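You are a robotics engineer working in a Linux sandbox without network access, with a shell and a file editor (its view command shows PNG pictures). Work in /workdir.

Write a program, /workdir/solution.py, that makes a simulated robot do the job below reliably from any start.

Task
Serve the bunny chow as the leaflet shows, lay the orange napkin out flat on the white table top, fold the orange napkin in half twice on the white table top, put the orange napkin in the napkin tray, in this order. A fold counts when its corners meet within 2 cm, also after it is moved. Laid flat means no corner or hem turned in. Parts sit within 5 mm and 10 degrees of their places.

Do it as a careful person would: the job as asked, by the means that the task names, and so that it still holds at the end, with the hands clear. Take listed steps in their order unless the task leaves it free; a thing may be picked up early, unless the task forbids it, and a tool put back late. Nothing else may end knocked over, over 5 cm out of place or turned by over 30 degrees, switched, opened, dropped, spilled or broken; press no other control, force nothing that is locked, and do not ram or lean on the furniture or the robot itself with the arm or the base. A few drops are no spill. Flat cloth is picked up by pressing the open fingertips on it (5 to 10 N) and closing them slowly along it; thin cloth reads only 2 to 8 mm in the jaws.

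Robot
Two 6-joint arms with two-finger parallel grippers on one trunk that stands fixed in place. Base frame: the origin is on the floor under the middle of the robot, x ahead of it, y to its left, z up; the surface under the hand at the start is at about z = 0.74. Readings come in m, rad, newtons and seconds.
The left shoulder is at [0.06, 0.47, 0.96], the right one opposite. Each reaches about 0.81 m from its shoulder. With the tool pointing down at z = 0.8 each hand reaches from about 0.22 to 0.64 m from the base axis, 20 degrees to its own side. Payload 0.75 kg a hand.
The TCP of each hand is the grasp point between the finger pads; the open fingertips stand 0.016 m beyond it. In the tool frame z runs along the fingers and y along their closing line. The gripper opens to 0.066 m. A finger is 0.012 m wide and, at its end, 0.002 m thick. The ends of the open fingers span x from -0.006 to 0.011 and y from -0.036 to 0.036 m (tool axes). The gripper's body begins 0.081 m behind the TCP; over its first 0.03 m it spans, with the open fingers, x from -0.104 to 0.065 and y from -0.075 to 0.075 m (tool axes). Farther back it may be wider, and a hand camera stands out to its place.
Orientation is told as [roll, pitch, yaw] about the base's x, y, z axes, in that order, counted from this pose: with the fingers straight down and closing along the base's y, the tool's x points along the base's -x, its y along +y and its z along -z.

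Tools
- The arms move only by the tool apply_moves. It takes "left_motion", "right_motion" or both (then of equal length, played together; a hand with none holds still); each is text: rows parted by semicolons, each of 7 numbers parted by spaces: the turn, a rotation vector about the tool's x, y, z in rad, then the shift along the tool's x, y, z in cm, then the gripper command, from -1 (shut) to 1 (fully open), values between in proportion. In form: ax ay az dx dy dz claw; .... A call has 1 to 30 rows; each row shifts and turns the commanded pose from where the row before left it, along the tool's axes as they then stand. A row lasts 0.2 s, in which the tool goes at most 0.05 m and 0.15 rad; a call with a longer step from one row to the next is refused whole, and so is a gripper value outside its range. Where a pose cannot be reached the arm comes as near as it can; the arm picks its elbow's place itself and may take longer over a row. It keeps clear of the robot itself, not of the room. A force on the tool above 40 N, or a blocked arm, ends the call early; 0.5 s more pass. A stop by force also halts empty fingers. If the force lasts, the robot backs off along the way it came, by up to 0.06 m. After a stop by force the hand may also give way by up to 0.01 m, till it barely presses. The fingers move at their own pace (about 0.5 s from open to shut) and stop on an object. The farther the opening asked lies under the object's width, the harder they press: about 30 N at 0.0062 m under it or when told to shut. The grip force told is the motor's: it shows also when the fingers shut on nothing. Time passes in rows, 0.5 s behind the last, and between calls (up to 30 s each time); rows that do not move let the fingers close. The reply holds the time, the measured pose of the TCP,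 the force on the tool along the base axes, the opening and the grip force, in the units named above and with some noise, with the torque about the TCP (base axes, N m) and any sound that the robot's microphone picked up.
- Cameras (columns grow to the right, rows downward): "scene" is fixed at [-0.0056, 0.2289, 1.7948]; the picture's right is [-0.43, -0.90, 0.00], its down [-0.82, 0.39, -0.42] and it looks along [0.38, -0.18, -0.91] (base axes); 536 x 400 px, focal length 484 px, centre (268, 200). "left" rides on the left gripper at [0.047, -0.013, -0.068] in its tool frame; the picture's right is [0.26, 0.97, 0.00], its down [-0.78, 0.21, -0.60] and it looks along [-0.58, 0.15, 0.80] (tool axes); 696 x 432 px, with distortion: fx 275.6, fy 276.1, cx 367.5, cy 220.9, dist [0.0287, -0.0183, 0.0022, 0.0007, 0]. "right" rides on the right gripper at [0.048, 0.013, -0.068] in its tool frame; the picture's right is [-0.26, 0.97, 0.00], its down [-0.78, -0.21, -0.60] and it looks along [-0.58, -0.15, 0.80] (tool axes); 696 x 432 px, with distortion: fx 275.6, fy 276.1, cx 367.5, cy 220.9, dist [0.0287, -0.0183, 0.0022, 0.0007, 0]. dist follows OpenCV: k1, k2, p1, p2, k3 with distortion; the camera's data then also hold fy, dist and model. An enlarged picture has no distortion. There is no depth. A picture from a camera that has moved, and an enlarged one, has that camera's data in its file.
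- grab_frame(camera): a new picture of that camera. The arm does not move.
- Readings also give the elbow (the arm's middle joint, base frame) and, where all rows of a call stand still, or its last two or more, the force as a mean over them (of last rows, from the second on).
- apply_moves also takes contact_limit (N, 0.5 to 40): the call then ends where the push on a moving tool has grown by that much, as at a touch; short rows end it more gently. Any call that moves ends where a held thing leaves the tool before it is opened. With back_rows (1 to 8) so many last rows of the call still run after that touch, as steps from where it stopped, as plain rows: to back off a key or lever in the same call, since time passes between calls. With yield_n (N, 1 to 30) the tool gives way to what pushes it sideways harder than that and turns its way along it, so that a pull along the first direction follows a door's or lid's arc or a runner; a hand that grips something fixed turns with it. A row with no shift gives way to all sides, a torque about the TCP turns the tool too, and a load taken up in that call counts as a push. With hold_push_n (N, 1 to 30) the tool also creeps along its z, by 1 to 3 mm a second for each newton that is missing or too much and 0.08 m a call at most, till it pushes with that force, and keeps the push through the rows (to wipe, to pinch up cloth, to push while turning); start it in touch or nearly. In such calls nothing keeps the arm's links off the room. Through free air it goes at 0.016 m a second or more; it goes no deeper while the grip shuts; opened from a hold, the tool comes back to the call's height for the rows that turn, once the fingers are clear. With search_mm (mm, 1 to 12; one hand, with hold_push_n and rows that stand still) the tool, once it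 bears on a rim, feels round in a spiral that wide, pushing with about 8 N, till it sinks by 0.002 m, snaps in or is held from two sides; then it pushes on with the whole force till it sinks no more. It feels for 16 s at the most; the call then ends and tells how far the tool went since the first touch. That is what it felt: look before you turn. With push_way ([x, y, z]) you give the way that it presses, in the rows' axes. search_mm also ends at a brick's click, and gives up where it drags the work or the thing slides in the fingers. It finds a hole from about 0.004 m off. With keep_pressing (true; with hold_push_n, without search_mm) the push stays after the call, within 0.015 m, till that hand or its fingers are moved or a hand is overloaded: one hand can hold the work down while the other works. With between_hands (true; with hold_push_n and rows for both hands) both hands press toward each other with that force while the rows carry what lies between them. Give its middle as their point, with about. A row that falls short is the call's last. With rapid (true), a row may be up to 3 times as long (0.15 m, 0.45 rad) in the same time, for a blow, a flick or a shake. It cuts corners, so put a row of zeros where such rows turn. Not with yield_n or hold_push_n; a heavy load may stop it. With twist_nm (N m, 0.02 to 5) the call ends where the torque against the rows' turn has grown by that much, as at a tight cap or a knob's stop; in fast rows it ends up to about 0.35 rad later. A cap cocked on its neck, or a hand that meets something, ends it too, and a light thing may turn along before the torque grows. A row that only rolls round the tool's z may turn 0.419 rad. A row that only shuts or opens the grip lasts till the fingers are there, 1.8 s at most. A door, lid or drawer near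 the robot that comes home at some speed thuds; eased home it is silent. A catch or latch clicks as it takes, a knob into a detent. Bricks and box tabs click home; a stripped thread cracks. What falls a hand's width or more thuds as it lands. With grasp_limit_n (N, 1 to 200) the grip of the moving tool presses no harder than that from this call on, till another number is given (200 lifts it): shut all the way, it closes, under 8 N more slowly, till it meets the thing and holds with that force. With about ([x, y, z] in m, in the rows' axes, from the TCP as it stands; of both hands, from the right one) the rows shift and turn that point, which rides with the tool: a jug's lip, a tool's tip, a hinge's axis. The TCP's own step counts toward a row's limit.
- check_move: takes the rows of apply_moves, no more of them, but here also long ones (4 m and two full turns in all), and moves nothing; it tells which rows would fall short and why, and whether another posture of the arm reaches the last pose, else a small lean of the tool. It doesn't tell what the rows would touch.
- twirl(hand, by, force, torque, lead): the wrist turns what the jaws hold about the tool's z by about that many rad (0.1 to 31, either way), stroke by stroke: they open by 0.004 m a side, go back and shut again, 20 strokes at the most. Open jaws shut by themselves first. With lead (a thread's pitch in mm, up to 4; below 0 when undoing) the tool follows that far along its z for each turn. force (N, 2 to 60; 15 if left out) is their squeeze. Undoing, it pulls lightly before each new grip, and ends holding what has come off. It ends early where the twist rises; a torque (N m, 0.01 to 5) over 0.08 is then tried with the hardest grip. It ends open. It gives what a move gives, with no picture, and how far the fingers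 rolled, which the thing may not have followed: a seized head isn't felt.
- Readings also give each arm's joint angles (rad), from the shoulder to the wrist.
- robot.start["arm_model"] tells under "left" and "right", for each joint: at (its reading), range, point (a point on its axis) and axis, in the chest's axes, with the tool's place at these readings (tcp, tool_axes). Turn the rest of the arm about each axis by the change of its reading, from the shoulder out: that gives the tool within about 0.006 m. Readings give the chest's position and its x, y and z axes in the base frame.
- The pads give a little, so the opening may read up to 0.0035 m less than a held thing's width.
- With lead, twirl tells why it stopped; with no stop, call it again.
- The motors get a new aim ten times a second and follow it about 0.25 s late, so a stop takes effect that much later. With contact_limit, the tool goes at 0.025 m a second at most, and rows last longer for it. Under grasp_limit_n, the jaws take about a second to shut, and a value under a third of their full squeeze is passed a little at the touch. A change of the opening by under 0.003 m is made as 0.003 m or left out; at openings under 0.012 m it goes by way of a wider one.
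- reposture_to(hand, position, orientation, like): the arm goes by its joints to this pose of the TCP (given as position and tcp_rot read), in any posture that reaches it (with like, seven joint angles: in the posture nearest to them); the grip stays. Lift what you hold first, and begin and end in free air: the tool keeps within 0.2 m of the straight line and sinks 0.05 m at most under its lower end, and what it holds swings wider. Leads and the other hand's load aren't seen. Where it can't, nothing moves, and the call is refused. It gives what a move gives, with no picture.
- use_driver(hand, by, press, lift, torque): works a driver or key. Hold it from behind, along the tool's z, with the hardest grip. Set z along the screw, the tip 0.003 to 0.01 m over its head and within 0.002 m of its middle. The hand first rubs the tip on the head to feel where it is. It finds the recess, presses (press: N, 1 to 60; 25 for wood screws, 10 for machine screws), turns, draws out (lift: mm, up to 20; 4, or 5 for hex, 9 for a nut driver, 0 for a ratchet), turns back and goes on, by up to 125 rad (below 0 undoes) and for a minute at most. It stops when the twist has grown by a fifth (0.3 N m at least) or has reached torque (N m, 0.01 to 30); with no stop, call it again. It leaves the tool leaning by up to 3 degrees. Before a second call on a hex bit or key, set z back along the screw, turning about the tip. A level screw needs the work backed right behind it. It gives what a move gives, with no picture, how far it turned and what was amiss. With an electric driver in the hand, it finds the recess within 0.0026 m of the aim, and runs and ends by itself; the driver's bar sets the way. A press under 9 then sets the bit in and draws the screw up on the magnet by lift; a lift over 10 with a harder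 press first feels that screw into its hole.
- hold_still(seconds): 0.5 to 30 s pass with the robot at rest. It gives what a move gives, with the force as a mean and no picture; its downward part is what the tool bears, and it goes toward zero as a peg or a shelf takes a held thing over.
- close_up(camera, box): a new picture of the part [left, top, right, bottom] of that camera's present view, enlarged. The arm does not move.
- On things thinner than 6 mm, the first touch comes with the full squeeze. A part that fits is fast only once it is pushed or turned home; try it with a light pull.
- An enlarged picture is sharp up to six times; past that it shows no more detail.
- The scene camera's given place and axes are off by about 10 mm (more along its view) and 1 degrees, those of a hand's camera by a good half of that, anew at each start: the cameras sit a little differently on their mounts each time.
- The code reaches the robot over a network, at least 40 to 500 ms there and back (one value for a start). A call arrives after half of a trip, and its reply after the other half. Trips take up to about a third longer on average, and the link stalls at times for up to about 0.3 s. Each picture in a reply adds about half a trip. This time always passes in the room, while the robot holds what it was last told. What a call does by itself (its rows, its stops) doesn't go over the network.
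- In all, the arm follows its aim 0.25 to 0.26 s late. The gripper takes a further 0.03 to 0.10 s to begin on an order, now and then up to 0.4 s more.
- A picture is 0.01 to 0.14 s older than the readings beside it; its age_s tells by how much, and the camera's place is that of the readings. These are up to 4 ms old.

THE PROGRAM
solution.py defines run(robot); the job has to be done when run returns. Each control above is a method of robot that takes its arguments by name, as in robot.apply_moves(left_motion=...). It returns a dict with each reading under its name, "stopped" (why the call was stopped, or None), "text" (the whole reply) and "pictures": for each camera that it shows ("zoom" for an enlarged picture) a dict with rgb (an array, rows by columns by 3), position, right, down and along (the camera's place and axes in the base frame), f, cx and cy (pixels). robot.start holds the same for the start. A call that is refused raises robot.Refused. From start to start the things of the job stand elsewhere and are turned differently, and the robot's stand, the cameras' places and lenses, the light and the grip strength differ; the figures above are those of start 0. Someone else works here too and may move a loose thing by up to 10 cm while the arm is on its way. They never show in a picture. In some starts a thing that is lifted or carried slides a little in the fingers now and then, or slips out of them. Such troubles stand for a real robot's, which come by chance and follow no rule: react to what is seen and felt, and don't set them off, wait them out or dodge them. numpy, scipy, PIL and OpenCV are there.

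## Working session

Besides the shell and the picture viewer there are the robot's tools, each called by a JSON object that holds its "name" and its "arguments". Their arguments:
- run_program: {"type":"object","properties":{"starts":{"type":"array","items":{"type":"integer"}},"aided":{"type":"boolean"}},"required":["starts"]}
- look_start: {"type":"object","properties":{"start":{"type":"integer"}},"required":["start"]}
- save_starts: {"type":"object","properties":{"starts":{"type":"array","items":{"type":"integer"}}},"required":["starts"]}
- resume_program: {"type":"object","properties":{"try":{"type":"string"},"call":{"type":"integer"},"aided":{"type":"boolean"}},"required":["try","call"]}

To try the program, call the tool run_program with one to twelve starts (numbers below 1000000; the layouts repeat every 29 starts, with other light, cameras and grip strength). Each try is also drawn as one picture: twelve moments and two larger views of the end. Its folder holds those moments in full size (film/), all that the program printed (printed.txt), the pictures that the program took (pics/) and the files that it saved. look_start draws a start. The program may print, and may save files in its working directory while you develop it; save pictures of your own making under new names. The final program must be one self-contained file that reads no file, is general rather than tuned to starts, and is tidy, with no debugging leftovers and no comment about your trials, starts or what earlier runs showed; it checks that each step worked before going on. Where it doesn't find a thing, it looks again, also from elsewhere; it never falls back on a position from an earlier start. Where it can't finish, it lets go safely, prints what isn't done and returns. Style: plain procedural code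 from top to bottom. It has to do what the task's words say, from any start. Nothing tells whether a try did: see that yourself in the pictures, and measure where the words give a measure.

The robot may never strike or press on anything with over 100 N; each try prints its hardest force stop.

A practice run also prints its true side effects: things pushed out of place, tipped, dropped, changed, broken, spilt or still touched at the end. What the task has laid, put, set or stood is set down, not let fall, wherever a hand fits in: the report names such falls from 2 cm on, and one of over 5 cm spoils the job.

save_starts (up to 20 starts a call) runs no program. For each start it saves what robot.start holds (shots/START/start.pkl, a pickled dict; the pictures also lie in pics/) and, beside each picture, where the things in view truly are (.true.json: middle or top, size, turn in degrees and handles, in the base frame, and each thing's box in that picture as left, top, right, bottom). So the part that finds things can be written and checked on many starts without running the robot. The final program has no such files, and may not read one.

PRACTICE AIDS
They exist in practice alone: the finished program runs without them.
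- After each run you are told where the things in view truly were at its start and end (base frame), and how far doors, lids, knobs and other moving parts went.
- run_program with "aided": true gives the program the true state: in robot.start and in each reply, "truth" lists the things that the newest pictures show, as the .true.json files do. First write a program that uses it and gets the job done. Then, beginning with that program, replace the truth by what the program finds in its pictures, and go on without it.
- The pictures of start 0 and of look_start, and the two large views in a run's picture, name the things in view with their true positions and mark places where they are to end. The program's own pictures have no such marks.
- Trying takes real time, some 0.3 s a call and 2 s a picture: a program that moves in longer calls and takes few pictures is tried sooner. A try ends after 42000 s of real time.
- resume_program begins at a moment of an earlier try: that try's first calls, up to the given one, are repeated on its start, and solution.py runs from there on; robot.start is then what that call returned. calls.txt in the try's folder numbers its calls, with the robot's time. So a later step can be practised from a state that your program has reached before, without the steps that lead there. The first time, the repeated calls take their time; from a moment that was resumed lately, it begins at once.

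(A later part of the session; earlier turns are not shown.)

```bash
cd /workdir && cat src/p7_napkin.py && cat e11.py ex.py dev_hooks.py e10.py
```

```text
# ---------------------------------------------------------------- seeing the napkin

def cloth_map(views, middle, radius, step):
    """A grid of points on the table, and how much each looks like the napkin; NaN where it is not seen."""
    points = at_height(grid(middle - radius, middle + radius, step), TABLE + 0.002)
    like = from_above(views, [likeness(view, "cloth") for view in views], points)
    for name in ("board", "tray"):
        like[distance_to(name, points)[0] < 0.004] = 0.0
    return points[..., :2], like


def find_corners(views, middle, radius, step=0.002):
    """Square corners of the cloth that lie flat on the table, as rows of [x, y, the way inward, score]."""
    half = int(0.04 / step)
    points, like = cloth_map(views, middle, radius + half * step, step)
    like, points = np.nan_to_num(like, nan=0.5), points[half:-half, half:-half]
    offsets, angles, scores = grid((-half * step,) * 2, ((half + 0.5) * step,) * 2, step), np.arange(0, 2 * np.pi, 0.08), []
    for angle in angles:
        u, v = offsets @ way(angle - np.pi / 4), offsets @ way(angle + np.pi / 4)
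        zones = [(like, (np.minimum(u, v) > 0.001) & (np.maximum(u, v) < 0.009))]
        for across, along in ((u, v), (v, u)):
            zones += [(image, (np.abs(across - side) < 0.002) & (np.abs(along - 0.018) < 0.018)) for image, side in ((like, 0.003), (1 - like, -0.003))]
        scores.append(np.prod([cv2.matchTemplate(image, (zone / zone.sum()).astype(np.float32), cv2.TM_CCORR) for image, zone in zones], 0))
    best, inward = np.max(scores, 0), angles[np.argmax(scores, 0)]
    peaks = (best == ndimage.maximum_filter(best, half)) & (best > 0.3)
    return np.c_[points[peaks], inward[peaks], best[peaks]][np.argsort(-best[peaks])]


def see_napkin():
    """Look down on the napkin until all of its outline has been seen.  Gives the pictures, or None."""
    for shift in (None, 0.03, -0.04):
        if shift or JOB["cloth"] is None:
            for hand in HANDS:
                travel(hand, overview_poses(hand, (shift or 0.0) * SIDE[hand])[0])
            JOB["cloth"] = find_cloth(overview(HANDS, shift or 0.0), (0.15, -0.4), (0.8, 0.7))
        if JOB["cloth"] is None:
            continue
        middle = (JOB["cloth"].min(0) + JOB["cloth"].max(0)) / 2
        views, targets = [], [middle + [0.06, -0.03], middle + [-0.06, 0.0]]
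        while targets and len(views) < 5:
            views.append(look_at("left", targets.pop(), 0.35))
            JOB["cloth"] = find_cloth(views, middle - 0.3, middle + 0.3, 0.002)
            if JOB["cloth"] is not None and not targets:
                around = JOB["cloth"] + 0.012 * unit(JOB["cloth"] - JOB["cloth"].mean(0))
                hidden = np.isnan(from_above(views, [likeness(view, "table") for view in views], at_height(around[None], TABLE))[0])
                targets = [around[hidden][hidden.sum() // 2]] if hidden.sum() > 2 else []
        if JOB["cloth"] is not None:
            return views
    return None


# ---------------------------------------------------------------- handling the napkin

PINCH, INSET = 0.036, 0.03


def cloth_pose(hand, point, height, yaw, opening=0.0):
    """The most upright pose that reaches this point with this yaw, and its cost.  Open fingertips are kept level."""
    angles = combinations(np.arange(-0.6, 0.61, 0.075), np.arange(-0.9, 0.91, 0.1), [yaw])
    poses = unwound(hand, np.c_[np.tile(at_height(point, TABLE + height), (len(angles), 1)), angles])
    cost = awkwardness(hand, poses, np.full(len(poses), opening), ["heap"]) + (angles[:, :2] ** 2) @ [2 + 800 * opening, 2]
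    return poses[cost.argmin()], cost.min()


def plan_pull(start, end, yaw, turned=0.0, opening=PINCH, hands=HANDS):
    """The cost, hand and two poses of the easiest way to pinch the cloth at one point and set it down at another."""
    plans = []
    for hand in hands:
        for flip in (0.0, np.pi):
            first, first_cost = cloth_pose(hand, start, 0.0, yaw + flip, opening)
            last, last_cost = cloth_pose(hand, end, 0.0, yaw + flip + turned, opening / 3)
            plans.append((first_cost + last_cost + 100 * (abs(last[5] - first[5]) > np.pi), hand, first, last))
    return min(plans, key=lambda plan: plan[0])


def holds(hands):
    return all(gap(hand) > 0.001 for hand in hands)


def pinch(poses, opening=PINCH, force=7.0):
    """Press the open fingertips on the cloth and close them slowly along it.  True if all hands hold it."""
    glide({hand: raised(pose, 0.04) for hand, pose in poses.items()}, pace=0.015, opening=opening, grasp_limit_n=200)
    lower(poses, [0.022, 0.01, 0.002])
    press(poses, force, 0.012)
    print('   touch', [(((where(h) - poses[h]) * 1e3).round(1)[:3], round(push_felt(h), 1)) for h in poses], end='')
    set_opening(poses, 0.013, int(opening / 0.008) + 1)
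    for _ in range(4):
        set_opening(poses, 0.0)
        if all(JOB["reply"][hand + "_grasp_force"] > 15 for hand in poses):
            break
    print(' gap', [gap(h) for h in poses])
    return holds(poses)


def lift_off(hands, height=0.07):
    glide({hand: raised(where(hand), height) for hand in hands}, pace=0.015)
    for hand in hands:
        renew_aim(hand)


def smooth_down(poses):
    """Set the pinched cloth down, and stroke the pinch flat with the opening fingers."""
    lower(poses, [0.014, 0.002])
    press(poses, 4.0, 0.012)
    set_opening(poses, PINCH + 0.008, 6)
    lift_off(poses)


def hover(poses):
    """Bring the open hands over these poses; a hand that has none goes out of the way."""
    for hand in HANDS:
        if hand not in poses:
            park(hand)
    for hand in sorted(poses, reverse=True):
        travel(hand, raised(poses[hand], 0.09), OPENING, skip=["heap"])


def closer_corner(hand, corner):
    """A corner as this hand's own camera shows it; the corner as given if only cloth is seen there, else None."""
    view = look(hand)
    found = find_corners([view], corner[:2], 0.02)
    if len(found) and found[0, 3] > 0.45 and abs(wrap(found[0, 2] - corner[2])) < 0.5:
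        print('   corner', hand, (found[0] - corner).round(3))
        return found[0]
    like = cloth_map([view], corner[:2] + INSET * way(corner[2]), 0.01, 0.002)[1]
    print('   no corner', hand, np.nan_to_num(like, nan=1.0).mean())
    return corner if np.nan_to_num(like, nan=1.0).mean() > 0.5 else None


def take_corners(corners, poses):
    """Pinch these corners, each with its hand, at about these poses.  True if all are held."""
    hover(poses)
    for hand, corner in corners.items():
        seen = closer_corner(hand, corner)
        if seen is None:
            return False
        poses[hand] = np.r_[seen[:2] + INSET * way(seen[2]), poses[hand][2:]]
    if pinch(poses):
        return True
    smooth_down(poses)
    return False


def pull_corner(corner, place, inward):
    """Take a corner and draw it along the table to this place, pointing this way inward."""
    cost, hand, first, last = plan_pull(corner[:2] + INSET * way(corner[2]), place + INSET * way(inward), corner[2], wrap(inward - corner[2]))
    print('   pull', hand, cost, first, last)
    if cost < 100 and take_corners({hand: corner}, {hand: first}):
        glide({hand: [raised(where(hand), 0.018), raised(last, 0.018)]}, pace=0.012)
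        smooth_down({hand: last})


def corner_pair(views):
    """Two corners that seem to be the ends of one hem, by hand, or None."""
    found = find_corners(views, JOB["cloth"].mean(0), 0.24)[:8]
    pairs = [(a[3] + b[3] + 6 * min(length(a[:2] - b[:2]), 0.24) + (a[1] - b[1]), i, j) for i, a in enumerate(found) for j, b in enumerate(found)
             if a[1] > b[1] and 0.13 < length(a[:2] - b[:2]) < NAPKIN + 0.02]
    return dict(zip(HANDS, found[list(max(pairs)[1:])])) if pairs else None


def hem_poses(x, height, span, opening=0.0):
    """Both hands at the ends of a hem that runs across the napkin's place."""
    return {hand: cloth_pose(hand, [x, JOB["spot"][1] + SIDE[hand] * span / 2], height, SIDE[hand] * np.pi / 4, opening)[0] for hand in HANDS}


def stretch(x, height, span):
    """Part the hands until the hem between them holds them back.  Gives the span at which it is just taut."""
    for span in np.arange(span + 0.01, 0.36, 0.01):
        creep(hem_poses(x, height, span))
        reached = where("left")[1] - where("right")[1]
        if span - reached > 0.004 or not holds(HANDS):
            break
    return reached - 0.004


DIAGONALS = np.pi / 4 + np.arange(4) * np.pi / 2


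def cloth_box():
    """The middle and the turn of the smallest rectangle around the napkin."""
    middle, _, degrees = cv2.minAreaRect((JOB["cloth"] * 1000).astype(np.float32))
    return np.r_[np.array(middle) / 1000, wrap(np.radians(degrees), np.pi / 2)]


def spread_corners(views):
    """The four corners of the spread napkin; where one is turned in, the middle of the fold with a score of 0."""
    box = cloth_box()
    found, corners = find_corners(views, box[:2], 0.24), []
    for outward in box[2] + DIAGONALS:
        out, aside = own_frame(np.r_[box[:2], outward], JOB["cloth"]).T
        tip = JOB["cloth"][out.argmax()]
        near = found[(length(found[:, :2] - tip) < 0.016) & (np.abs(wrap(found[:, 2] - outward - np.pi)) < 0.5)]
        corners.append(near[0] if len(near) else np.r_[JOB["cloth"][(out - 0.25 * np.abs(aside)).argmax()], outward + np.pi, 0.0])
    return np.array(corners)
def run(robot):
    resume(robot,'054','laid')
    try:
        vs,Q=top();c=Q[1];box=cloth_box()
        p=c[:2]+.035*way(c[2]);ideal=JOB['spot']+(.298*.707-.08)*way(c[2]+np.pi)
        cost,h,first,last=plan_pull(p,ideal,c[2]);print(cost,h,first,last,ideal)
        hover({h:first});pinch({h:first})
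        def go(s,z): return cloth_pose(h,p+s*way(c[2]),z,first[5])[0]
        glide({h:go(0,.1)},pace=.015);snap('up',at=[*p,.78],rad=.15);snap('up',h);nap()
        glide({h:[go(.03,.075),go(.08,.015)]},pace=.012);snap('in',at=[*p,.78],rad=.15);snap('in',h);nap()
        glide({h:raised(last,.012)},pace=.012);snap('out',h);nap()
        smooth_down({h:last});top();checkpoint('a')
    finally: dump()
def resume(robot, base, tag):
    restore(robot, base + '_' + _os.getcwd().split('_')[-1], tag); _DEV['n'] = 0
def nap(tag=''):
    n = truth('orange napkin'); C = np.array(n['own_corners'])
    print(tag, ' '.join('%d,%d,%d' % (c[0] * 1e3, c[1] * 1e3, round(c[2] * 1e3 - 740)) for c in C), 'open', n['lies_open'], 'top', round(n['top_z'] * 1e3 - 740), 'd01,12,23,30,02,13', [int(round(1000*np.linalg.norm(C[a] - C[b]))) for a,b in ((0,1),(1,2),(2,3),(3,0),(0,2),(1,3))]); return C
def top(name='top'):
    vs=see_napkin();nap(name);Q=spread_corners(vs);topmap(name,vs,cloth_box()[:2],marks=Q[:,:2]);print('   Q',Q[:,3].round(2),(length(Q[:,:2]-np.roll(Q[:,:2],1,0))*1e3).round(),'area %.3f'%(cv2.contourArea((JOB['cloth']*1e3).astype(np.float32))/298**2));return vs,Q


# ---- development hooks
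import pickle as _pk, time as _time, copy as _copy, os as _os
np.set_printoptions(precision=4, suppress=True, linewidth=170)
_LOG = []
_DEV = dict(calls=0, n=0, truth={})
_mv = make_view
def make_view(hand, picture):
    v = _mv(hand, picture)
    _LOG.append(dict(hand=hand, picture=picture, reply={k: x for k, x in JOB['reply'].items() if k != 'pictures'}, arm=_copy.deepcopy(ARM), place=_copy.deepcopy(PLACE), level=dict(LEVEL), tag=JOB.get('tag'), truth=_copy.deepcopy(_DEV['truth']), call=_DEV['calls']))
    v['n'] = len(_LOG) - 1
    return v
class _Proxy:
    def __init__(s, r):
        s.r = r; s.start = r.start; s.Refused = r.Refused; s.note(r.start)
    def note(s, reply):
        for t in reply.get('truth', []): _DEV['truth'][t['name']] = t
    def __getattr__(s, k):
        f = getattr(s.r, k)
        def g(**a):
            r = f(**a); _DEV['calls'] += 1; s.note(r)
            if k == 'apply_moves' and (r['stopped'] or any(' hand' in q for q in r)): print('   [%d] stop:' % _DEV['calls'], r['stopped'], [(q, r[q]) for q in r if ' hand' in q])
            return r
        return g
_begin = begin
def begin(robot):
    _begin(_Proxy(robot))
def truth(name):
    for k, t in _DEV['truth'].items():
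        if name in k and 'centre' in t: return t
def checkpoint(tag):
    print('checkpoint', tag, 'call', _DEV['calls'], 'time', JOB['reply']['time'])
    _pk.dump(dict(arm=ARM, place=PLACE, level=LEVEL, dev=_DEV, job={k: v for k, v in JOB.items() if k != 'robot'}), open('ck_%s.pkl' % tag, 'wb'))
def restore(robot, run, tag):
    d = _pk.load(open('/workdir/runs/%s/ck_%s.pkl' % (run, tag), 'rb'))
    ARM.update(d['arm']); [a.setdefault('trail', TRAIL.copy()) for a in ARM.values()]; PLACE.update(d['place']); LEVEL.update(d.get('level', {})); JOB.update(d['job']); _DEV.update(d['dev']); JOB['robot'] = _Proxy(robot)
def dump():
    _pk.dump(dict(log=_LOG, jl=_JL, arm=ARM, place=PLACE, start=JOB['robot'].start, job={k: v for k, v in JOB.items() if k not in ('robot', 'reply')}), open('log.pkl', 'wb'))
def st(tag='', hands=HANDS):
    r = JOB['reply']
    print(tag, 't', r['time'], *['%s %s F%s gap %.4f g%.0f' % (h[0], where(h).round(4), r[h + '_wrist_force'], gap(h), r[h + '_grasp_force']) for h in hands])
def snap(name, cam='scene', at=None, rad=0.3):
    r = JOB['robot']
    if cam == 'scene' and at is not None:
        if 'scene' not in _DEV: _DEV['scene'] = {k: v for k, v in r.grab_frame(camera='scene')['pictures']['scene'].items() if k != 'rgb'}
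        p = _DEV['scene']; l = (np.asarray(at) - p['position']) @ camera_axes(p); u, v = l[:2] / l[2] * p['f'] + [p['cx'], p['cy']]; s = rad * p['f'] / l[2]
        p = r.close_up(camera='scene', box=[int(max(0, u - s * 1.34)), int(max(0, v - s)), int(min(536, u + s * 1.34)), int(min(400, v + s))])['pictures']['zoom']
    elif cam == 'scene': p = r.grab_frame(camera=cam)['pictures'][cam]
    else: p = r.grab_frame(camera=cam)['pictures'][cam]; make_view(cam, p)
    _DEV['n'] += 1
    cv2.imwrite('x%02d_%s.png' % (_DEV['n'], name), p['rgb'][..., ::-1])
def nap(tag=''):
    n = truth('orange napkin'); C = np.array(n['own_corners'])
    print(tag, 'nap', n['own_corners'], n['lies_open'], n['top_z'], np.round([np.linalg.norm(C[a] - C[(a + 1) % 4]) for a in range(4)], 3), {k: v for k, v in n.items() if k not in ('own_corners', 'lies_open', 'top_z', 'box', 'name', 'corners', 'centre')}); return C
def topmap(name, views, c, rad=.22, marks=()):
    pts = at_height(grid(np.asarray(c[:2]) - rad, np.asarray(c[:2]) + rad, rad / 320), TABLE)
    im = np.dstack([from_above(views, [np.where(v['free'], v['rgb'][..., k] / v['white'][k] * 200, np.nan).astype(np.float32) for v in views], pts) for k in (2, 1, 0)])
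    im = np.ascontiguousarray(np.clip(np.nan_to_num(im), 0, 255).astype(np.uint8)[::-1, ::-1])
    px = lambda p: (int((c[1] + rad - p[1]) * 320 / rad), int((c[0] + rad - p[0]) * 320 / rad))
    for x in np.arange(0, .9, .1):
        for y in np.arange(-.7, .8, .1): cv2.drawMarker(im, px((x, y)), (255, 0, 0), 0, 7)
    cv2.putText(im, '%.2f %.2f' % tuple(c[:2]), (500, 630), 0, .6, (255, 0, 0), 2)
    t = truth('orange napkin')
    for i, p in enumerate(t['own_corners'] if t else []): cv2.circle(im, px(p), 3, (0, 255, 0), -1); cv2.putText(im, str(i), px(p), 0, .6, (0, 160, 0), 2)
    for p in marks: cv2.circle(im, px(p), 5, (255, 0, 255), 1)
    _DEV['n'] += 1; cv2.imwrite('x%02d_%s.png' % (_DEV['n'], name), im)
_NM={'loaf':'curry','plug':'plug','spoon':'spoon','chutney':'chutney','carrot':'carrot','raita':'raita'}
def seat_truth(n):
    b,t=truth('board'),truth(_NM[n]);B=np.r_[b['centre'][:2],np.radians(b['yaw'])]
    print('   TRUE',n,((own_frame(B,np.array(t['centre']))-SEATS[n][:2])*1e3).round(1),'yaw',round(np.degrees(wrap(np.radians(t['yaw'])-B[2],PERIOD.get(n,1e-9)))),'tilt',t['tilt'],t['foot_top_z'])
_JL = []
_play0 = play
def play(paths, **o):
    q0 = {h: (inverse(h, *ARM[h]['aim']), read_joints(h)) for h in paths}
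    cm = {h: joints_for(h, np.asarray(p)[:, :6]) + ARM[h]['lead'] for h, p in paths.items()}
    r = _play0(paths, **o)
    for h in paths: _JL.append(dict(hand=h, c0=q0[h][0], q0=q0[h][1], cmd=cm[h], q=read_joints(h), ok=r, o=o, call=_DEV['calls'], tag=JOB.get('tag'), F=JOB['reply'][h + '_wrist_force'], gap=gap(h)))
    return r
import builtins as _b
def say(*a): _b.print(*a); print(*a)
def print(*a, **k):
    with open('dev.txt', 'a') as f: _b.print(*a, **k, file=f)
def aim_truth(view, name, hold):
    t = truth(_NM[name]); tip, tool = view['tool']; mid = tip + tool @ (hold[0] + hold[1] @ [0, 0, SIZE[name][3] / 2])
    base = truth('curry') if name == 'plug' else truth('board'); est = PLACE['loaf' if name == 'plug' else 'board']
    if t and base: print('   EST-TRUE held', ((mid - t['centre']) * 1e3).round(1), 'base', ((est[:2] - base['centre'][:2]) * 1e3).round(1), 'yaw %.0f' % np.degrees(where(view['hand'])[5]))
def serve_all(robot):
    begin(robot)
    for h in HANDS: ARM[h]['drifted']=True; renew_aim(h)
    vs=survey(0.0) or survey(0.03)
    find_things(vs[:6]);print('edge',JOB['edge'],_DEV['truth'].get('white table top'))
    JOB['home']=PLACE['board'].copy()
    draw_out_board()
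    for k,n in enumerate(SEATS):
        JOB['tag']=n
        r=serve(n);print(n,r,JOB['reply']['time'])
        if not r: break
        JOB['done'].append(n)
    checkpoint('served');say(JOB['done'],_DEV['calls'])
def run(robot):
    try:
        serve_all(robot)
        JOB['tag']='room';JOB['spot']=napkin_spot();print('spot',JOB['spot'])
        say('room',make_room(),JOB['spot'])
        for n in SEATS: seat_truth(n)
        checkpoint('room');JOB['tag']='heap'
        c=JOB['cloth'].mean(0)
        vs=[look_at('left',c+[d,0],.33) for d in (-.07,.07)]
        topmap('heap',vs,c);say(_DEV['calls'])
    finally: dump()
```

```bash
cd /workdir && cat src/p2_sight.py
```

```text
# ---------------------------------------------------------------- pictures

def camera_axes(picture):
    u, _, v = np.linalg.svd(np.array([picture["right"], picture["down"], picture["along"]], float).T)
    return u @ v


def camera_at(hand, tcp, axes, fault):
    """Place and axes of a hand's camera when its tool is here."""
    offset, mounted = ARM[hand]["mount"]
    return tcp + axes @ (offset + fault[9:12]), axes @ spin(fault[12:15]) @ mounted


def project(view, points):
    local = (points - view["eye"]) @ view["axes"]
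    return local[..., :2] / np.maximum(local[..., 2:], 1e-4) * view["focal"] + view["centre"]


def ground_point(view, pixels, z):
    """Where the rays through these pixels meet the level z."""
    ray = at_height((np.asarray(pixels, float) - view["centre"]) / view["focal"], 1.0) @ view["axes"].T
    return view["eye"] + ray * (z - view["eye"][2]) / np.minimum(ray[..., 2:], -1e-3)


def sample(image, pixels, outside=np.nan):
    pixels = np.clip(pixels, -9, 9999).astype(np.float32)
    return cv2.remap(image, pixels[..., 0], pixels[..., 1], cv2.INTER_LINEAR, borderValue=(outside,) * 3)


def finger_points(opening, sign, back):
    """The four corners of a finger's cross-section, so far behind its end (tool frame)."""
    inner, outer = opening / 2 + 0.092 * back, opening / 2 + 0.0017 + 0.407 * back
    near, far, z = 0.0085 + 0.204 * back, -0.0014 - 0.352 * back, TIP[2] - back
    return np.array([[near, sign * outer, z], [near, sign * inner, z], [far, sign * inner, z], [far, sign * outer, z]])


def place_view(view):
    """Work out where a picture was taken from, and which part of it the fingers leave free."""
    hand, fault = view["hand"], ARM[view["hand"]]["fault"]
    tcp, axes = true_tool(hand, view["joints"], fault)
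    view["eye"], view["axes"] = camera_at(hand, tcp, axes, fault)
    view["tool"] = (tcp + axes @ TIP, axes)
    free = view["inside"].copy()
    for sign in (-1, 1):
        wedge = np.vstack([finger_points(view["gap"], sign, back) for back in (0.0, 0.07)])
        root = np.vstack([finger_points(view["gap"], sign, back) for back in (0.033, 0.07)])
        root = np.vstack([root, finger_points(view["gap"] + 0.03, sign, 0.047), finger_points(view["gap"] + 0.05, sign, 0.06)])
        for points in (wedge, root):
            outline = cv2.convexHull(np.clip(project(view, tcp + points @ axes.T), -3000, 3000).astype(np.int32))
            cv2.fillConvexPoly(free, outline, 0)
    view["free"] = cv2.erode(free, np.ones((7, 7), np.uint8)) > 0
    return view


def table_colour(rgb, cast):
    """The colour of the white table in this picture; cast is its hue, if that is known."""
    pixels = cv2.blur(rgb, (5, 5))[::4, ::4].reshape(-1, 3) + 1.0
    if cast is not None:
        grey = np.ptp(np.log(pixels / cast), axis=1) < 0.07
        grey &= pixels[:, 1] > 0.5 * cast[1]
        if grey.mean() < 0.1:
            return cast
        pixels = pixels[grey]
    colour = np.median(pixels[pixels[:, 2] >= np.percentile(pixels[:, 2], 75)], 0)
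    return colour if cast is None else cast / cast[1] * colour[1]


def make_view(hand, picture):
    """A hand camera's picture, freed of distortion and measured against the table's colour.
    'tone' holds brightness, redness and yellowness as differences, 'hue' as log ratios."""
    focal = np.array([picture["f"], picture.get("fy", picture["f"])], float)
    centre = np.array([picture["cx"], picture["cy"]], float)
    matrix = np.array([[focal[0], 0, centre[0]], [0, focal[1], centre[1]], [0, 0, 1]])
    dist = np.array(picture.get("dist", np.zeros(5)), float)
    rgb = cv2.undistort(picture["rgb"], matrix, dist)
    inside = (cv2.undistort(np.full(rgb.shape[:2], 255, np.uint8), matrix, dist) == 255).astype(np.uint8)
    white = table_colour(rgb, ARM[hand]["white"])
    level = (cv2.GaussianBlur(rgb.astype(np.float32), (0, 0), 0.7) / white).astype(np.float32)
    mix = np.array([[0, 1, 0], [1, -1, 0], [0, 1, -1]], np.float32)
    offset, mounted = ARM[hand]["mount"]
    axes = camera_axes(picture) @ mounted.T
    return place_view(dict(hand=hand, rgb=rgb, inside=inside, focal=focal, centre=centre, gap=gap(hand), white=white,
                           tone=cv2.transform(level, mix), hue=cv2.transform(np.log(level + 0.045), mix),
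                           joints=inverse(hand, picture["position"] - axes @ offset, axes)))


def look(hand):
    """A picture taken once the hand has come to rest."""
    tcp, axes = read_tool(hand, JOB["reply"])
    last = tcp + axes @ ARM[hand]["mount"][0]
    for _ in range(4):
        picture = JOB["robot"].grab_frame(camera=hand)["pictures"][hand]
        moved, last = length(last - picture["position"]), np.array(picture["position"])
        if moved < 0.0007:
            break
    return make_view(hand, picture)


def look_closer(view, points):
    """An enlarged picture of the part of a view that shows these points."""
    pixels, size = project(view, points), np.array(view["rgb"].shape[1::-1])
    half = np.clip(np.max((np.ptp(pixels, axis=0) + 30) / size), 0.25, 1.0) * size / 2
    middle = np.clip((pixels.min(0) + pixels.max(0)) / 2, half, size - half)
    box = np.r_[middle - half, middle + half].round().astype(int).tolist()
    return make_view(view["hand"], JOB["robot"].close_up(camera=view["hand"], box=box)["pictures"]["zoom"])


def shown(view, points):
    """The share of these points that lie in the free part of the picture."""
    return float(sample(view["free"].astype(np.float32), project(view, points)[None], 0.0).mean())


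def between(value, low, high, soft):
    return np.clip(np.minimum(value - low, high - value) / soft + 0.5, 0, 1)


def likeness(view, stuff):
    """From 0 to 1: how much each pixel looks like this stuff; NaN where the fingers are."""
    light, red, yellow = np.moveaxis(view["hue"], -1, 0)
    if stuff == "table":
        like = between(np.hypot(red, yellow), -1, 0.055, 0.04) * between(light, -0.9, 9, 0.3)
    elif stuff == "dark wood":
        like = between(red, 0.07, 0.36, 0.06) * between(yellow - red, -0.25, 0.03, 0.06) * between(light, -9, -0.35, 0.2)
    elif stuff == "pale wood":
        like = between(red, 0.09, 0.29, 0.05) * between(yellow - red, 0.07, 0.33, 0.06) * between(light, -1.1, 9, 0.2)
    elif stuff == "bread":
        like = between(red, 0.012, 0.1, 0.025) * between(yellow, 0.075, 0.25, 0.04) * between(light, -0.7, 9, 0.2)
    elif stuff == "orange":
        like = between(red, 0.28, 9, 0.1) * between(yellow, 0.3, 9, 0.1) * between(light, -1.3, 9, 0.2)
    elif stuff == "cloth":
        near = cv2.dilate(((red > 0.33) & (yellow > 0.2) & (light > -1.9)).astype(np.uint8), np.ones((15, 15), np.uint8))
        like = near * between(red, 0.12, 9, 0.1) * between(yellow, 0.06, 9, 0.04)
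    elif stuff == "chutney":
        like = between(red, 0.15, 9, 0.1) * between(red - yellow, 0.1, 9, 0.1) * between(light, -9, -0.9, 0.3)
    else:
        like = between(red, -0.09, -0.008, 0.016) * between(yellow, 0.04, 0.2, 0.03) * between(light, -0.7, 9, 0.2)
    return np.where(view["free"], like, np.nan).astype(np.float32)


def grid(low, high, step):
    """Points of a level grid: rows run along x, columns along y."""
    return np.stack(np.meshgrid(*(np.arange(a, b, step) for a, b in zip(low, high)), indexing="ij"), -1)


def from_above(views, images, points):
    """The mean of what the pictures show at these points; NaN where none shows them."""
    total = weight = 0.0
    for view, image in zip(views, images):
        seen = sample(image, project(view, points))
        steep = (unit(view["eye"] - points)[..., 2] ** 4) * ~np.isnan(seen) * ~behind_leaflet(view["eye"], points)
        total, weight = total + np.nan_to_num(seen) * steep, weight + steep
    return np.where(weight > 0.02, total / np.maximum(weight, 1e-9), np.nan).astype(np.float32)


# ---------------------------------------------------------------- the things' shapes

def rounded(half_x, half_y, radius, centre=(0.0, 0.0)):
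    """A rectangle with round corners, anticlockwise; a circle where all three sizes agree."""
    angles = (np.arange(4)[:, None] + np.linspace(0, 1, 11)) * np.pi / 2
    corners = np.array([[1, 1], [-1, 1], [-1, -1], [1, -1]]) * [half_x - radius, half_y - radius]
    points = (corners[:, None] + radius * way(angles)).reshape(-1, 2) + centre
    return points[length(points - np.roll(points, 1, 0)) > 1e-6]


def circle(radius, centre=(0.0, 0.0)):
    return rounded(radius, radius, radius, centre)


def edge_points(loop, contrast, step):
    """Rows of [point, direction, contrast] along a closed anticlockwise loop in space.
    The contrast weighs how brightness, redness and yellowness differ inside from outside; NaN is any way."""
    ends = np.vstack([loop, loop[:1]])
    run = np.r_[0, np.cumsum(length(np.diff(ends, axis=0)))]
    along = np.arange(step / 2, run[-1], step)
    piece = np.searchsorted(run, along) - 1
    direction = unit(ends[piece + 1] - ends[piece])
    points = ends[piece] + direction * (along - run[piece])[:, None]
    return np.c_[points, direction, np.tile(contrast, (len(along), 1))]


def as_seen(eye, points, z=0.0):
    """Where these points appear on the level z."""
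    return eye[:2] + (points[:, :2] - eye[:2]) * ((eye[2] - z) / np.maximum(eye[2] - points[:, 2:3], 1e-3))


def silhouette(eye, *rings):
    """The outline of the convex body spanned by these (loop, height) rings."""
    points = np.vstack([at_height(loop, z) for loop, z in rings])
    return points[cv2.convexHull(as_seen(eye, points).astype(np.float32), returnPoints=False)[:, 0]]


def depth_in(loop, points):
    """How far these level points lie inside a loop; below 0 outside."""
    loop = (np.asarray(loop)[:, :2] * 1000).astype(np.float32)
    return np.array([cv2.pointPolygonTest(loop, (1000.0 * x, 1000.0 * y), True) for x, y in points]) / 1000


BOARD_TOP = 0.016
SPOON_SLOT = np.array([(-0.0177, -0.063), (0.0515, -0.063), (0.0515, -0.0726), (0.097, -0.0726),
                       (0.097, -0.0394), (0.0515, -0.0394), (0.0515, -0.049), (-0.0177, -0.049)])
# The leaflet's steps in their order: each part's place on the board and the height of its underside.
SEATS = {"loaf": (-0.064, 0.0, 0.009), "plug": (-0.064, 0.0, 0.06), "chutney": (0.076, 0.05, 0.009),
         "carrot": (0.012, 0.05, 0.009), "raita": (0.044, -0.004, 0.009), "spoon": (0.0397, -0.056, 0.009)}
DISHES = ("chutney", "carrot", "raita")
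# Half length, half width, corner radius and height.
SIZE = {"board": (0.112, 0.083, 0.01, BOARD_TOP), "tray": (0.1025, 0.1025, 0.012, 0.028),
        "loaf": (0.029, 0.038, 0.004, 0.06), "plug": (0.02, 0.028, 0.005, 0.024),
        "spoon": (0.0555, 0.015, 0.012, 0.012), "heap": (0.07, 0.07, 0.07, 0.06),
        **{dish: (0.0222, 0.0222, 0.0222, 0.032) for dish in DISHES}}
FOOTPRINT = {name: rounded(*size[:3]) for name, size in SIZE.items()}
PERIOD = {"board": np.pi, "tray": np.pi / 2, "loaf": np.pi, "plug": np.pi, "spoon": 2 * np.pi}
CAVITY = rounded(0.022, 0.03, 0.0001)
HANDLE = np.array([(-0.0555, -1.0), (-0.02, -1.0), (0.018, -0.8), (0.018, 0.8), (-0.02, 1.0), (-0.0555, 1.0)])
BOWL = circle(1.0) * [0.0205, 0.015]
# Convex bodies, each as (loop, height) rings.
BODIES = {"board": [[(FOOTPRINT["board"], 0.0), (FOOTPRINT["board"], BOARD_TOP)]],
          "tray": [[(FOOTPRINT["tray"] * 0.976, 0.001), (FOOTPRINT["tray"], 0.026)]],
          "loaf": [[(FOOTPRINT["loaf"], 0.0), (FOOTPRINT["loaf"], 0.06)]],
          "plug": [[(rounded(0.02 - inset, 0.028 - inset, 0.005 - inset), z)
                    for inset, z in ((0.002, 0.001), (0.0, 0.005), (0.0, 0.019), (0.002, 0.023))]],
          "spoon": [[(HANDLE * [1, 0.0058 * np.sin(a)], 0.006 - 0.0058 * np.cos(a)) for a in np.arange(1, 6) * np.pi / 6],
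                    [(BOWL * 0.75 + [0.035, 0], 0.001), (BOWL + [0.035, 0], 0.009)]],
          **{dish: [[(circle(0.019), 0.0), (FOOTPRINT[dish], 0.031)]] for dish in DISHES}}
ANY_WAY = (np.nan,) * 3
FILLING = {"chutney": (-2.5, 3, 0), "carrot": (-1, 5, 0), "raita": (2, -4, 6)}


def edges_of(name, eye, bread=ANY_WAY):
    """The edges of a thing that show from this eye, in the thing's frame (origin under its middle)."""
    outlines = [silhouette(eye, *rings) for rings in BODIES[name]]
    if name == "board":
        hollows = [rounded(0.0302, 0.0392, 0.0001, SEATS["loaf"][:2]), SPOON_SLOT] + [circle(0.0202, SEATS[d][:2]) for d in DISHES]
        return np.vstack([edge_points(outlines[0], (-4, 0, 0), 0.004)]
                         + [edge_points(at_height(loop, BOARD_TOP), (-10, 0, 0), 0.004) for loop in hollows])
    if name == "tray":
        return edge_points(outlines[0], (0, 0, 7), 0.005)
    if name == "loaf":
        return np.vstack([edge_points(outlines[0], bread, 0.003), edge_points(at_height(CAVITY, 0.06), (-3, 2, 0), 0.002)])
    if name == "plug":
        return edge_points(outlines[0], bread, 0.002)
    if name == "spoon":
        rows = [edge_points(loop, (0, 2, 6), 0.002) for loop in outlines]
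        return np.vstack([mine[depth_in(as_seen(eye, theirs), as_seen(eye, mine)) < -0.001] for mine, theirs in zip(rows, outlines[::-1])])
    mouth = at_height(circle(0.0194), 0.0315)
    filling = edge_points(at_height(circle(0.0184), 0.023), FILLING[name], 0.002)
    rim = at_height(circle(0.0225), 0.0315) if name == "carrot" else at_height(circle(0.021), 0.0325)
    return np.vstack([filling[depth_in(as_seen(eye, mouth), as_seen(eye, filling)) > 0.001],
                      edge_points(mouth, (-5, 0, 0), 0.002), edge_points(rim, (4, 0, 0), 0.002)])


# ---------------------------------------------------------------- fitting shapes to pictures

def find_edges(view, tone, points, directions, contrasts, reach):
    """Search across each expected edge.  Gives the pixel found, the edge's normal and its strength."""
    pixels = project(view, points)
    along = unit(project(view, points + 0.001 * directions) - pixels)
    normal = np.c_[-along[:, 1], along[:, 0]]
    steps = np.arange(-reach - 1.5, reach + 1.6, 0.5)
    probes = pixels[:, None] + normal[:, None] * steps[:, None]
    profile = sum(sample(tone, probes + side * along[:, None]) for side in (-1.2, 0.0, 1.2)) / 3
    drop, steps = profile[:, :-4] - profile[:, 4:], steps[2:-2]
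    drop = np.where(np.isnan(contrasts[:, :1]), length(drop * [3, 5, 7]), (drop * contrasts[:, None]).sum(-1))
    visible = ~np.isnan(drop[:, len(steps) // 2])
    drop = np.nan_to_num(drop)
    peak = (drop[:, 1:-1] >= drop[:, :-2]) & (drop[:, 1:-1] >= drop[:, 2:])
    best = (peak * np.sqrt(np.clip(drop[:, 1:-1], 0, 2)) * (1 - 0.5 * (steps[1:-1] / reach) ** 2)).argmax(1) + 1
    before, top, after = (drop[np.arange(len(best)), best + k] for k in (-1, 0, 1))
    offset = steps[best] + np.clip(0.25 * (before - after) / np.minimum(before - 2 * top + after, -1e-6), -0.5, 0.5)
    strength = np.where((top > 0.25) & (top >= before) & (top >= after), np.minimum(top, 1.0), 0.0)
    return pixels + normal * offset[:, None], normal, strength * visible, visible


def fit_shape(view, shape, origin, axes, spread, reaches=(8, 4, 2, 2), free=None):
    """Shift and turn a shape (a function of the eye, giving edge rows) onto a picture.
    The spread says how far it may go along and about its own axes.  Gives its origin and axes,
    the share of its visible edges that were met, their number, and the fit's information."""
    tone = np.where((view["free"] if free is None else free)[..., None], view["tone"], np.nan).astype(np.float32)
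    prior, moved = np.diag(1 / np.square(spread)), np.zeros(6)
    for reach in reaches:
        edges = shape(axes.T @ (view["eye"] - origin))
        found, normal, strength, visible = find_edges(view, tone, origin + edges[:, :3] @ axes.T,
                                                    edges[:, 3:6] @ axes.T, edges[:, 6:], reach)
        for _ in range(4):
            points = origin + edges[:, :3] @ axes.T
            local = (points - view["eye"]) @ view["axes"]
            depth = np.maximum(local[:, 2:], 0.01)
            pull = normal * view["focal"] / depth
            pull = np.c_[pull, -(pull * local[:, :2] / depth).sum(1)] @ view["axes"].T @ axes
            jacobian = np.c_[pull, np.cross(edges[:, :3], pull)]
            miss = ((found - project(view, points)) * normal).sum(1) * visible
            scale = max(0.5, reach / 4)
            weight = strength / (1 + (miss / scale) ** 2) / scale ** 2 / 4
            information = jacobian.T @ (jacobian * weight[:, None])
            step = np.linalg.solve(information + prior, jacobian.T @ (weight * miss) - prior @ moved)
            origin, axes, moved = origin + axes @ step[:3], axes @ spin(step[3:]), moved + step
    met = int(((strength > 0) & (np.abs(miss) < 1.0)).sum())
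    return dict(origin=origin, axes=axes, share=met / max(visible.sum(), 1), met=met, information=information)


def fit_thing(view, name, origin, axes, spread, **options):
    bread = (0, 0, 10) if origin[2] < TABLE + 0.005 else (8, 0, 0) if origin[2] > TABLE + 0.04 else ANY_WAY
    return fit_shape(view, lambda eye: edges_of(name, eye, bread), origin, axes, spread, **options)


def lying_at(place):
    return at_height(place, TABLE), turn(2, place[2])


def laid(loop, place):
    """A loop, given in a thing's frame, on the table's plan."""
    return place[:2] + np.asarray(loop) @ turn(2, place[2])[:2, :2].T


def outline(name):
    return at_height(laid(FOOTPRINT[name], PLACE[name]), TABLE)


def place_of(fit):
    return np.r_[fit["origin"][:2], heading(fit["axes"][:, 0])]


# For each thing, its patch of colour: stuff, height, loops, the stuff around it (or any other) and that margin's width.
PATCH = {"board": ("dark wood", BOARD_TOP, [FOOTPRINT["board"]], "table", 0.025),
         "tray": ("pale wood", 0.02, [FOOTPRINT["tray"]], "table", 0.025),
         "loaf": ("orange", 0.058, [CAVITY * 0.95], "bread", 0.007),
         "plug": ("bread", 0.018, [FOOTPRINT["plug"]], None, 0.016),
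         "spoon": ("pale wood", 0.007, [HANDLE * [1, 0.0055], BOWL + [0.035, 0]], None, 0.01),
         "chutney": ("chutney", 0.027, [circle(0.017)], None, 0.014),
         "carrot": ("orange", 0.027, [circle(0.017)], None, 0.014),
         "raita": ("raita", 0.027, [circle(0.017)], None, 0.014)}


def spot(views, name, low, high, level=0.0, avoid=()):
    """The place in this area where the pictures look most like the thing, and a score up to 1."""
    stuff, z, loops, around, width = PATCH[name]
    step = 0.004 if name in ("board", "tray") else 0.002
    half = int((length(FOOTPRINT[name]).max() + width) / step) + 1
    points = at_height(grid(np.asarray(low) - half * step, np.asarray(high) + half * step, step), TABLE + level + z)
    inner = from_above(views, [likeness(view, stuff) for view in views], points)
    outer = from_above(views, [likeness(view, around) for view in views], points) if around else 1 - inner
    inner, outer = np.nan_to_num(inner, nan=0.3), np.nan_to_num(outer, nan=0.5)
    middles = points[half:-half, half:-half]
    allowed = np.all([distance_to(thing, middles)[0] > 0.008 for thing in avoid], axis=0)
    best = (np.r_[np.add(low, high) / 2, 0.0], 0.0)
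    for yaw in np.arange(0, PERIOD.get(name, 0.1), 0.1):
        mask = np.zeros((2 * half + 1,) * 2, np.uint8)
        for loop in loops:
            cv2.fillConvexPoly(mask, np.round((laid(loop, np.r_[0, 0, yaw])[:, ::-1] / step + half) * 16).astype(np.int32), 1, shift=4)
        away = cv2.distanceTransform(1 - mask, cv2.DIST_L2, 3) * step
        score = allowed * 1.0
        for image, kernel in ((inner, mask), (outer, (away > step) & (away < width))):
            score = score * cv2.matchTemplate(image, (kernel / kernel.sum()).astype(np.float32), cv2.TM_CCORR)
        if score.max() > best[1]:
            best = (np.r_[middles[np.unravel_index(score.argmax(), score.shape)][:2], yaw], float(score.max()))
    return best


def without(view, bodies):
    """The free part of a picture, less these (name, origin, axes) bodies."""
    free = view["free"].astype(np.uint8)
    for name, origin, axes in bodies:
        for rings in BODIES[name]:
            points = origin + np.vstack([at_height(loop, z) for loop, z in rings]) @ axes.T
            outline = cv2.convexHull(np.clip(project(view, points), -3000, 3000).astype(np.int32))
            cv2.fillConvexPoly(free, outline, 0)
            cv2.polylines(free, [outline], True, 0, 9)
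    return free > 0


def body_of(name):
    origin, axes = lying_at(PLACE[name])
    return name, origin + [0, 0, LEVEL.get(name, 0.0)], axes


def measure(view, name, reach, held=(), tilt=0.008):
    """Find a thing within this reach of its last place and fit its edges.  Gives the fit, if it is sound."""
    places, level = [PLACE[name]], LEVEL.get(name, 0.0)
    if reach:
        others = [thing for thing in PLACE if thing in PATCH and thing != name and name != "board" and not (level and thing in ("board", "loaf"))]
        guess, score = spot([view], name, PLACE[name][:2] - reach, PLACE[name][:2] + reach, level, others)
        guess[2] = PLACE[name][2] + wrap(guess[2] - PLACE[name][2], PERIOD.get(name, 1e-9))
        places += [guess] * (score > 0.2)
    on_top = [body_of(part) for part in on_board() if name == "board" or (name, part) == ("loaf", "plug")]
    free = without(view, [*held, *on_top])
    spread = [0.01, 0.01, 0.002 + tilt / 30, tilt, tilt, 0.1 if name in PERIOD else 0.001]
    fit = max((fit_thing(view, name, at_height(place, TABLE + level), turn(2, place[2]), spread, reaches=(14, 8, 4, 2, 2), free=free)
               for place in places), key=lambda fit: fit["met"])
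    if fit["share"] < 0.5 or fit["met"] * fit["share"] < (30 if name in ("board", "tray") else 18):
        return None
    settle(name, place_of(fit))
    return fit


def on_board():
    return [part for part in LEVEL if LEVEL[part]]


def settle(name, place):
    """Note a thing's place; the parts on the board go with the board."""
    place = np.r_[place[:2], PLACE[name][2] + wrap(place[2] - PLACE[name][2])]
    if name == "board":
        for part in on_board():
            PLACE[part] = np.r_[laid(own_frame(PLACE[name], PLACE[part]), place), PLACE[part][2] + place[2] - PLACE[name][2]]
    PLACE[name] = place


def own_frame(place, points):
    return (points[..., :2] - place[:2]) @ turn(2, place[2])[:2, :2]


def distance_to(name, points):
    """How far these points lie beside a thing, and how far above it."""
    half_x, half_y, radius, height = SIZE[name]
    beyond = np.abs(own_frame(PLACE[name], points)) - [half_x - radius, half_y - radius]
    beside = length(np.maximum(beyond, 0)) + np.minimum(beyond.max(-1), 0) - radius
    return beside, points[..., 2] - TABLE - LEVEL.get(name, 0.0) - height


# The leaflet leans back from its lower edge, whose middle and direction are its place.
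LEAFLET_HALF, LEAFLET_HEIGHT, LEAFLET_SLOPE = 0.21, 0.265, 0.45


def before_leaflet(points):
    return LEAFLET_SLOPE * (points[..., 2] - TABLE) - own_frame(PLACE["leaflet"], points)[..., 0]


def behind_leaflet(eye, points):
    if "leaflet" not in PLACE:
        return np.zeros(points.shape[:-1], bool)
    ahead, beyond = before_leaflet(eye), np.minimum(before_leaflet(points), 0)
    crossing = eye + (points - eye) * (ahead / (ahead - beyond + 1e-9))[..., None]
    return (beyond < 0) & (np.abs(own_frame(PLACE["leaflet"], crossing)[..., 1]) < LEAFLET_HALF + 0.015)


def find_leaflet(views):
    """Its lower edge shows as the nearest thin dark line of its length on the table."""
    step, best = 0.0015, (0.0, None)
    points = at_height(grid((0.42, -0.7), (0.85, 0.6), step), TABLE + 0.002)
    valleys = []
    for view in views:
        light = cv2.GaussianBlur(sample(np.where(view["free"], view["hue"][..., 0], np.nan), project(view, points)), (5, 3), 0)
        beside = np.minimum(light[:-6], light[6:])
        valleys.append((beside - light[3:-3]) * (beside > -0.6))
    valleys, points = np.array(valleys), points[3:-3]
    seen = (~np.isnan(valleys)).sum(0)
    line_like = np.nan_to_num(np.clip(valleys / 0.08, -0.3, 1)).sum(0) / np.maximum(seen, 1)
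    line_like = ndimage.maximum_filter1d(line_like, 3, axis=0).astype(np.float32)
    span = int(2 * LEAFLET_HALF / step)
    for yaw in np.arange(-0.3, 0.3, 0.008):
        shear = np.array([[1, 0, 0], [-np.tan(yaw), 1, np.tan(yaw) * points.shape[1] / 2]])
        straight = cv2.warpAffine(line_like, shear, line_like.shape[::-1], flags=cv2.WARP_INVERSE_MAP | cv2.INTER_LINEAR)
        score = cv2.blur(straight, (span, 1), borderType=cv2.BORDER_CONSTANT)
        score = score - 0.5 * (cv2.blur(straight, (span + 80, 1), borderType=cv2.BORDER_CONSTANT) * (span + 80) - score * span) / 80
        row, column = np.unravel_index(score.argmax(), score.shape)
        if score.max() > best[0]:
            x, y = points[row, column, :2]
            best = (float(score.max()), np.array([x - np.tan(yaw) * (column - points.shape[1] / 2) * step - 0.003, y, yaw]))
    return best[1], best[0]
```

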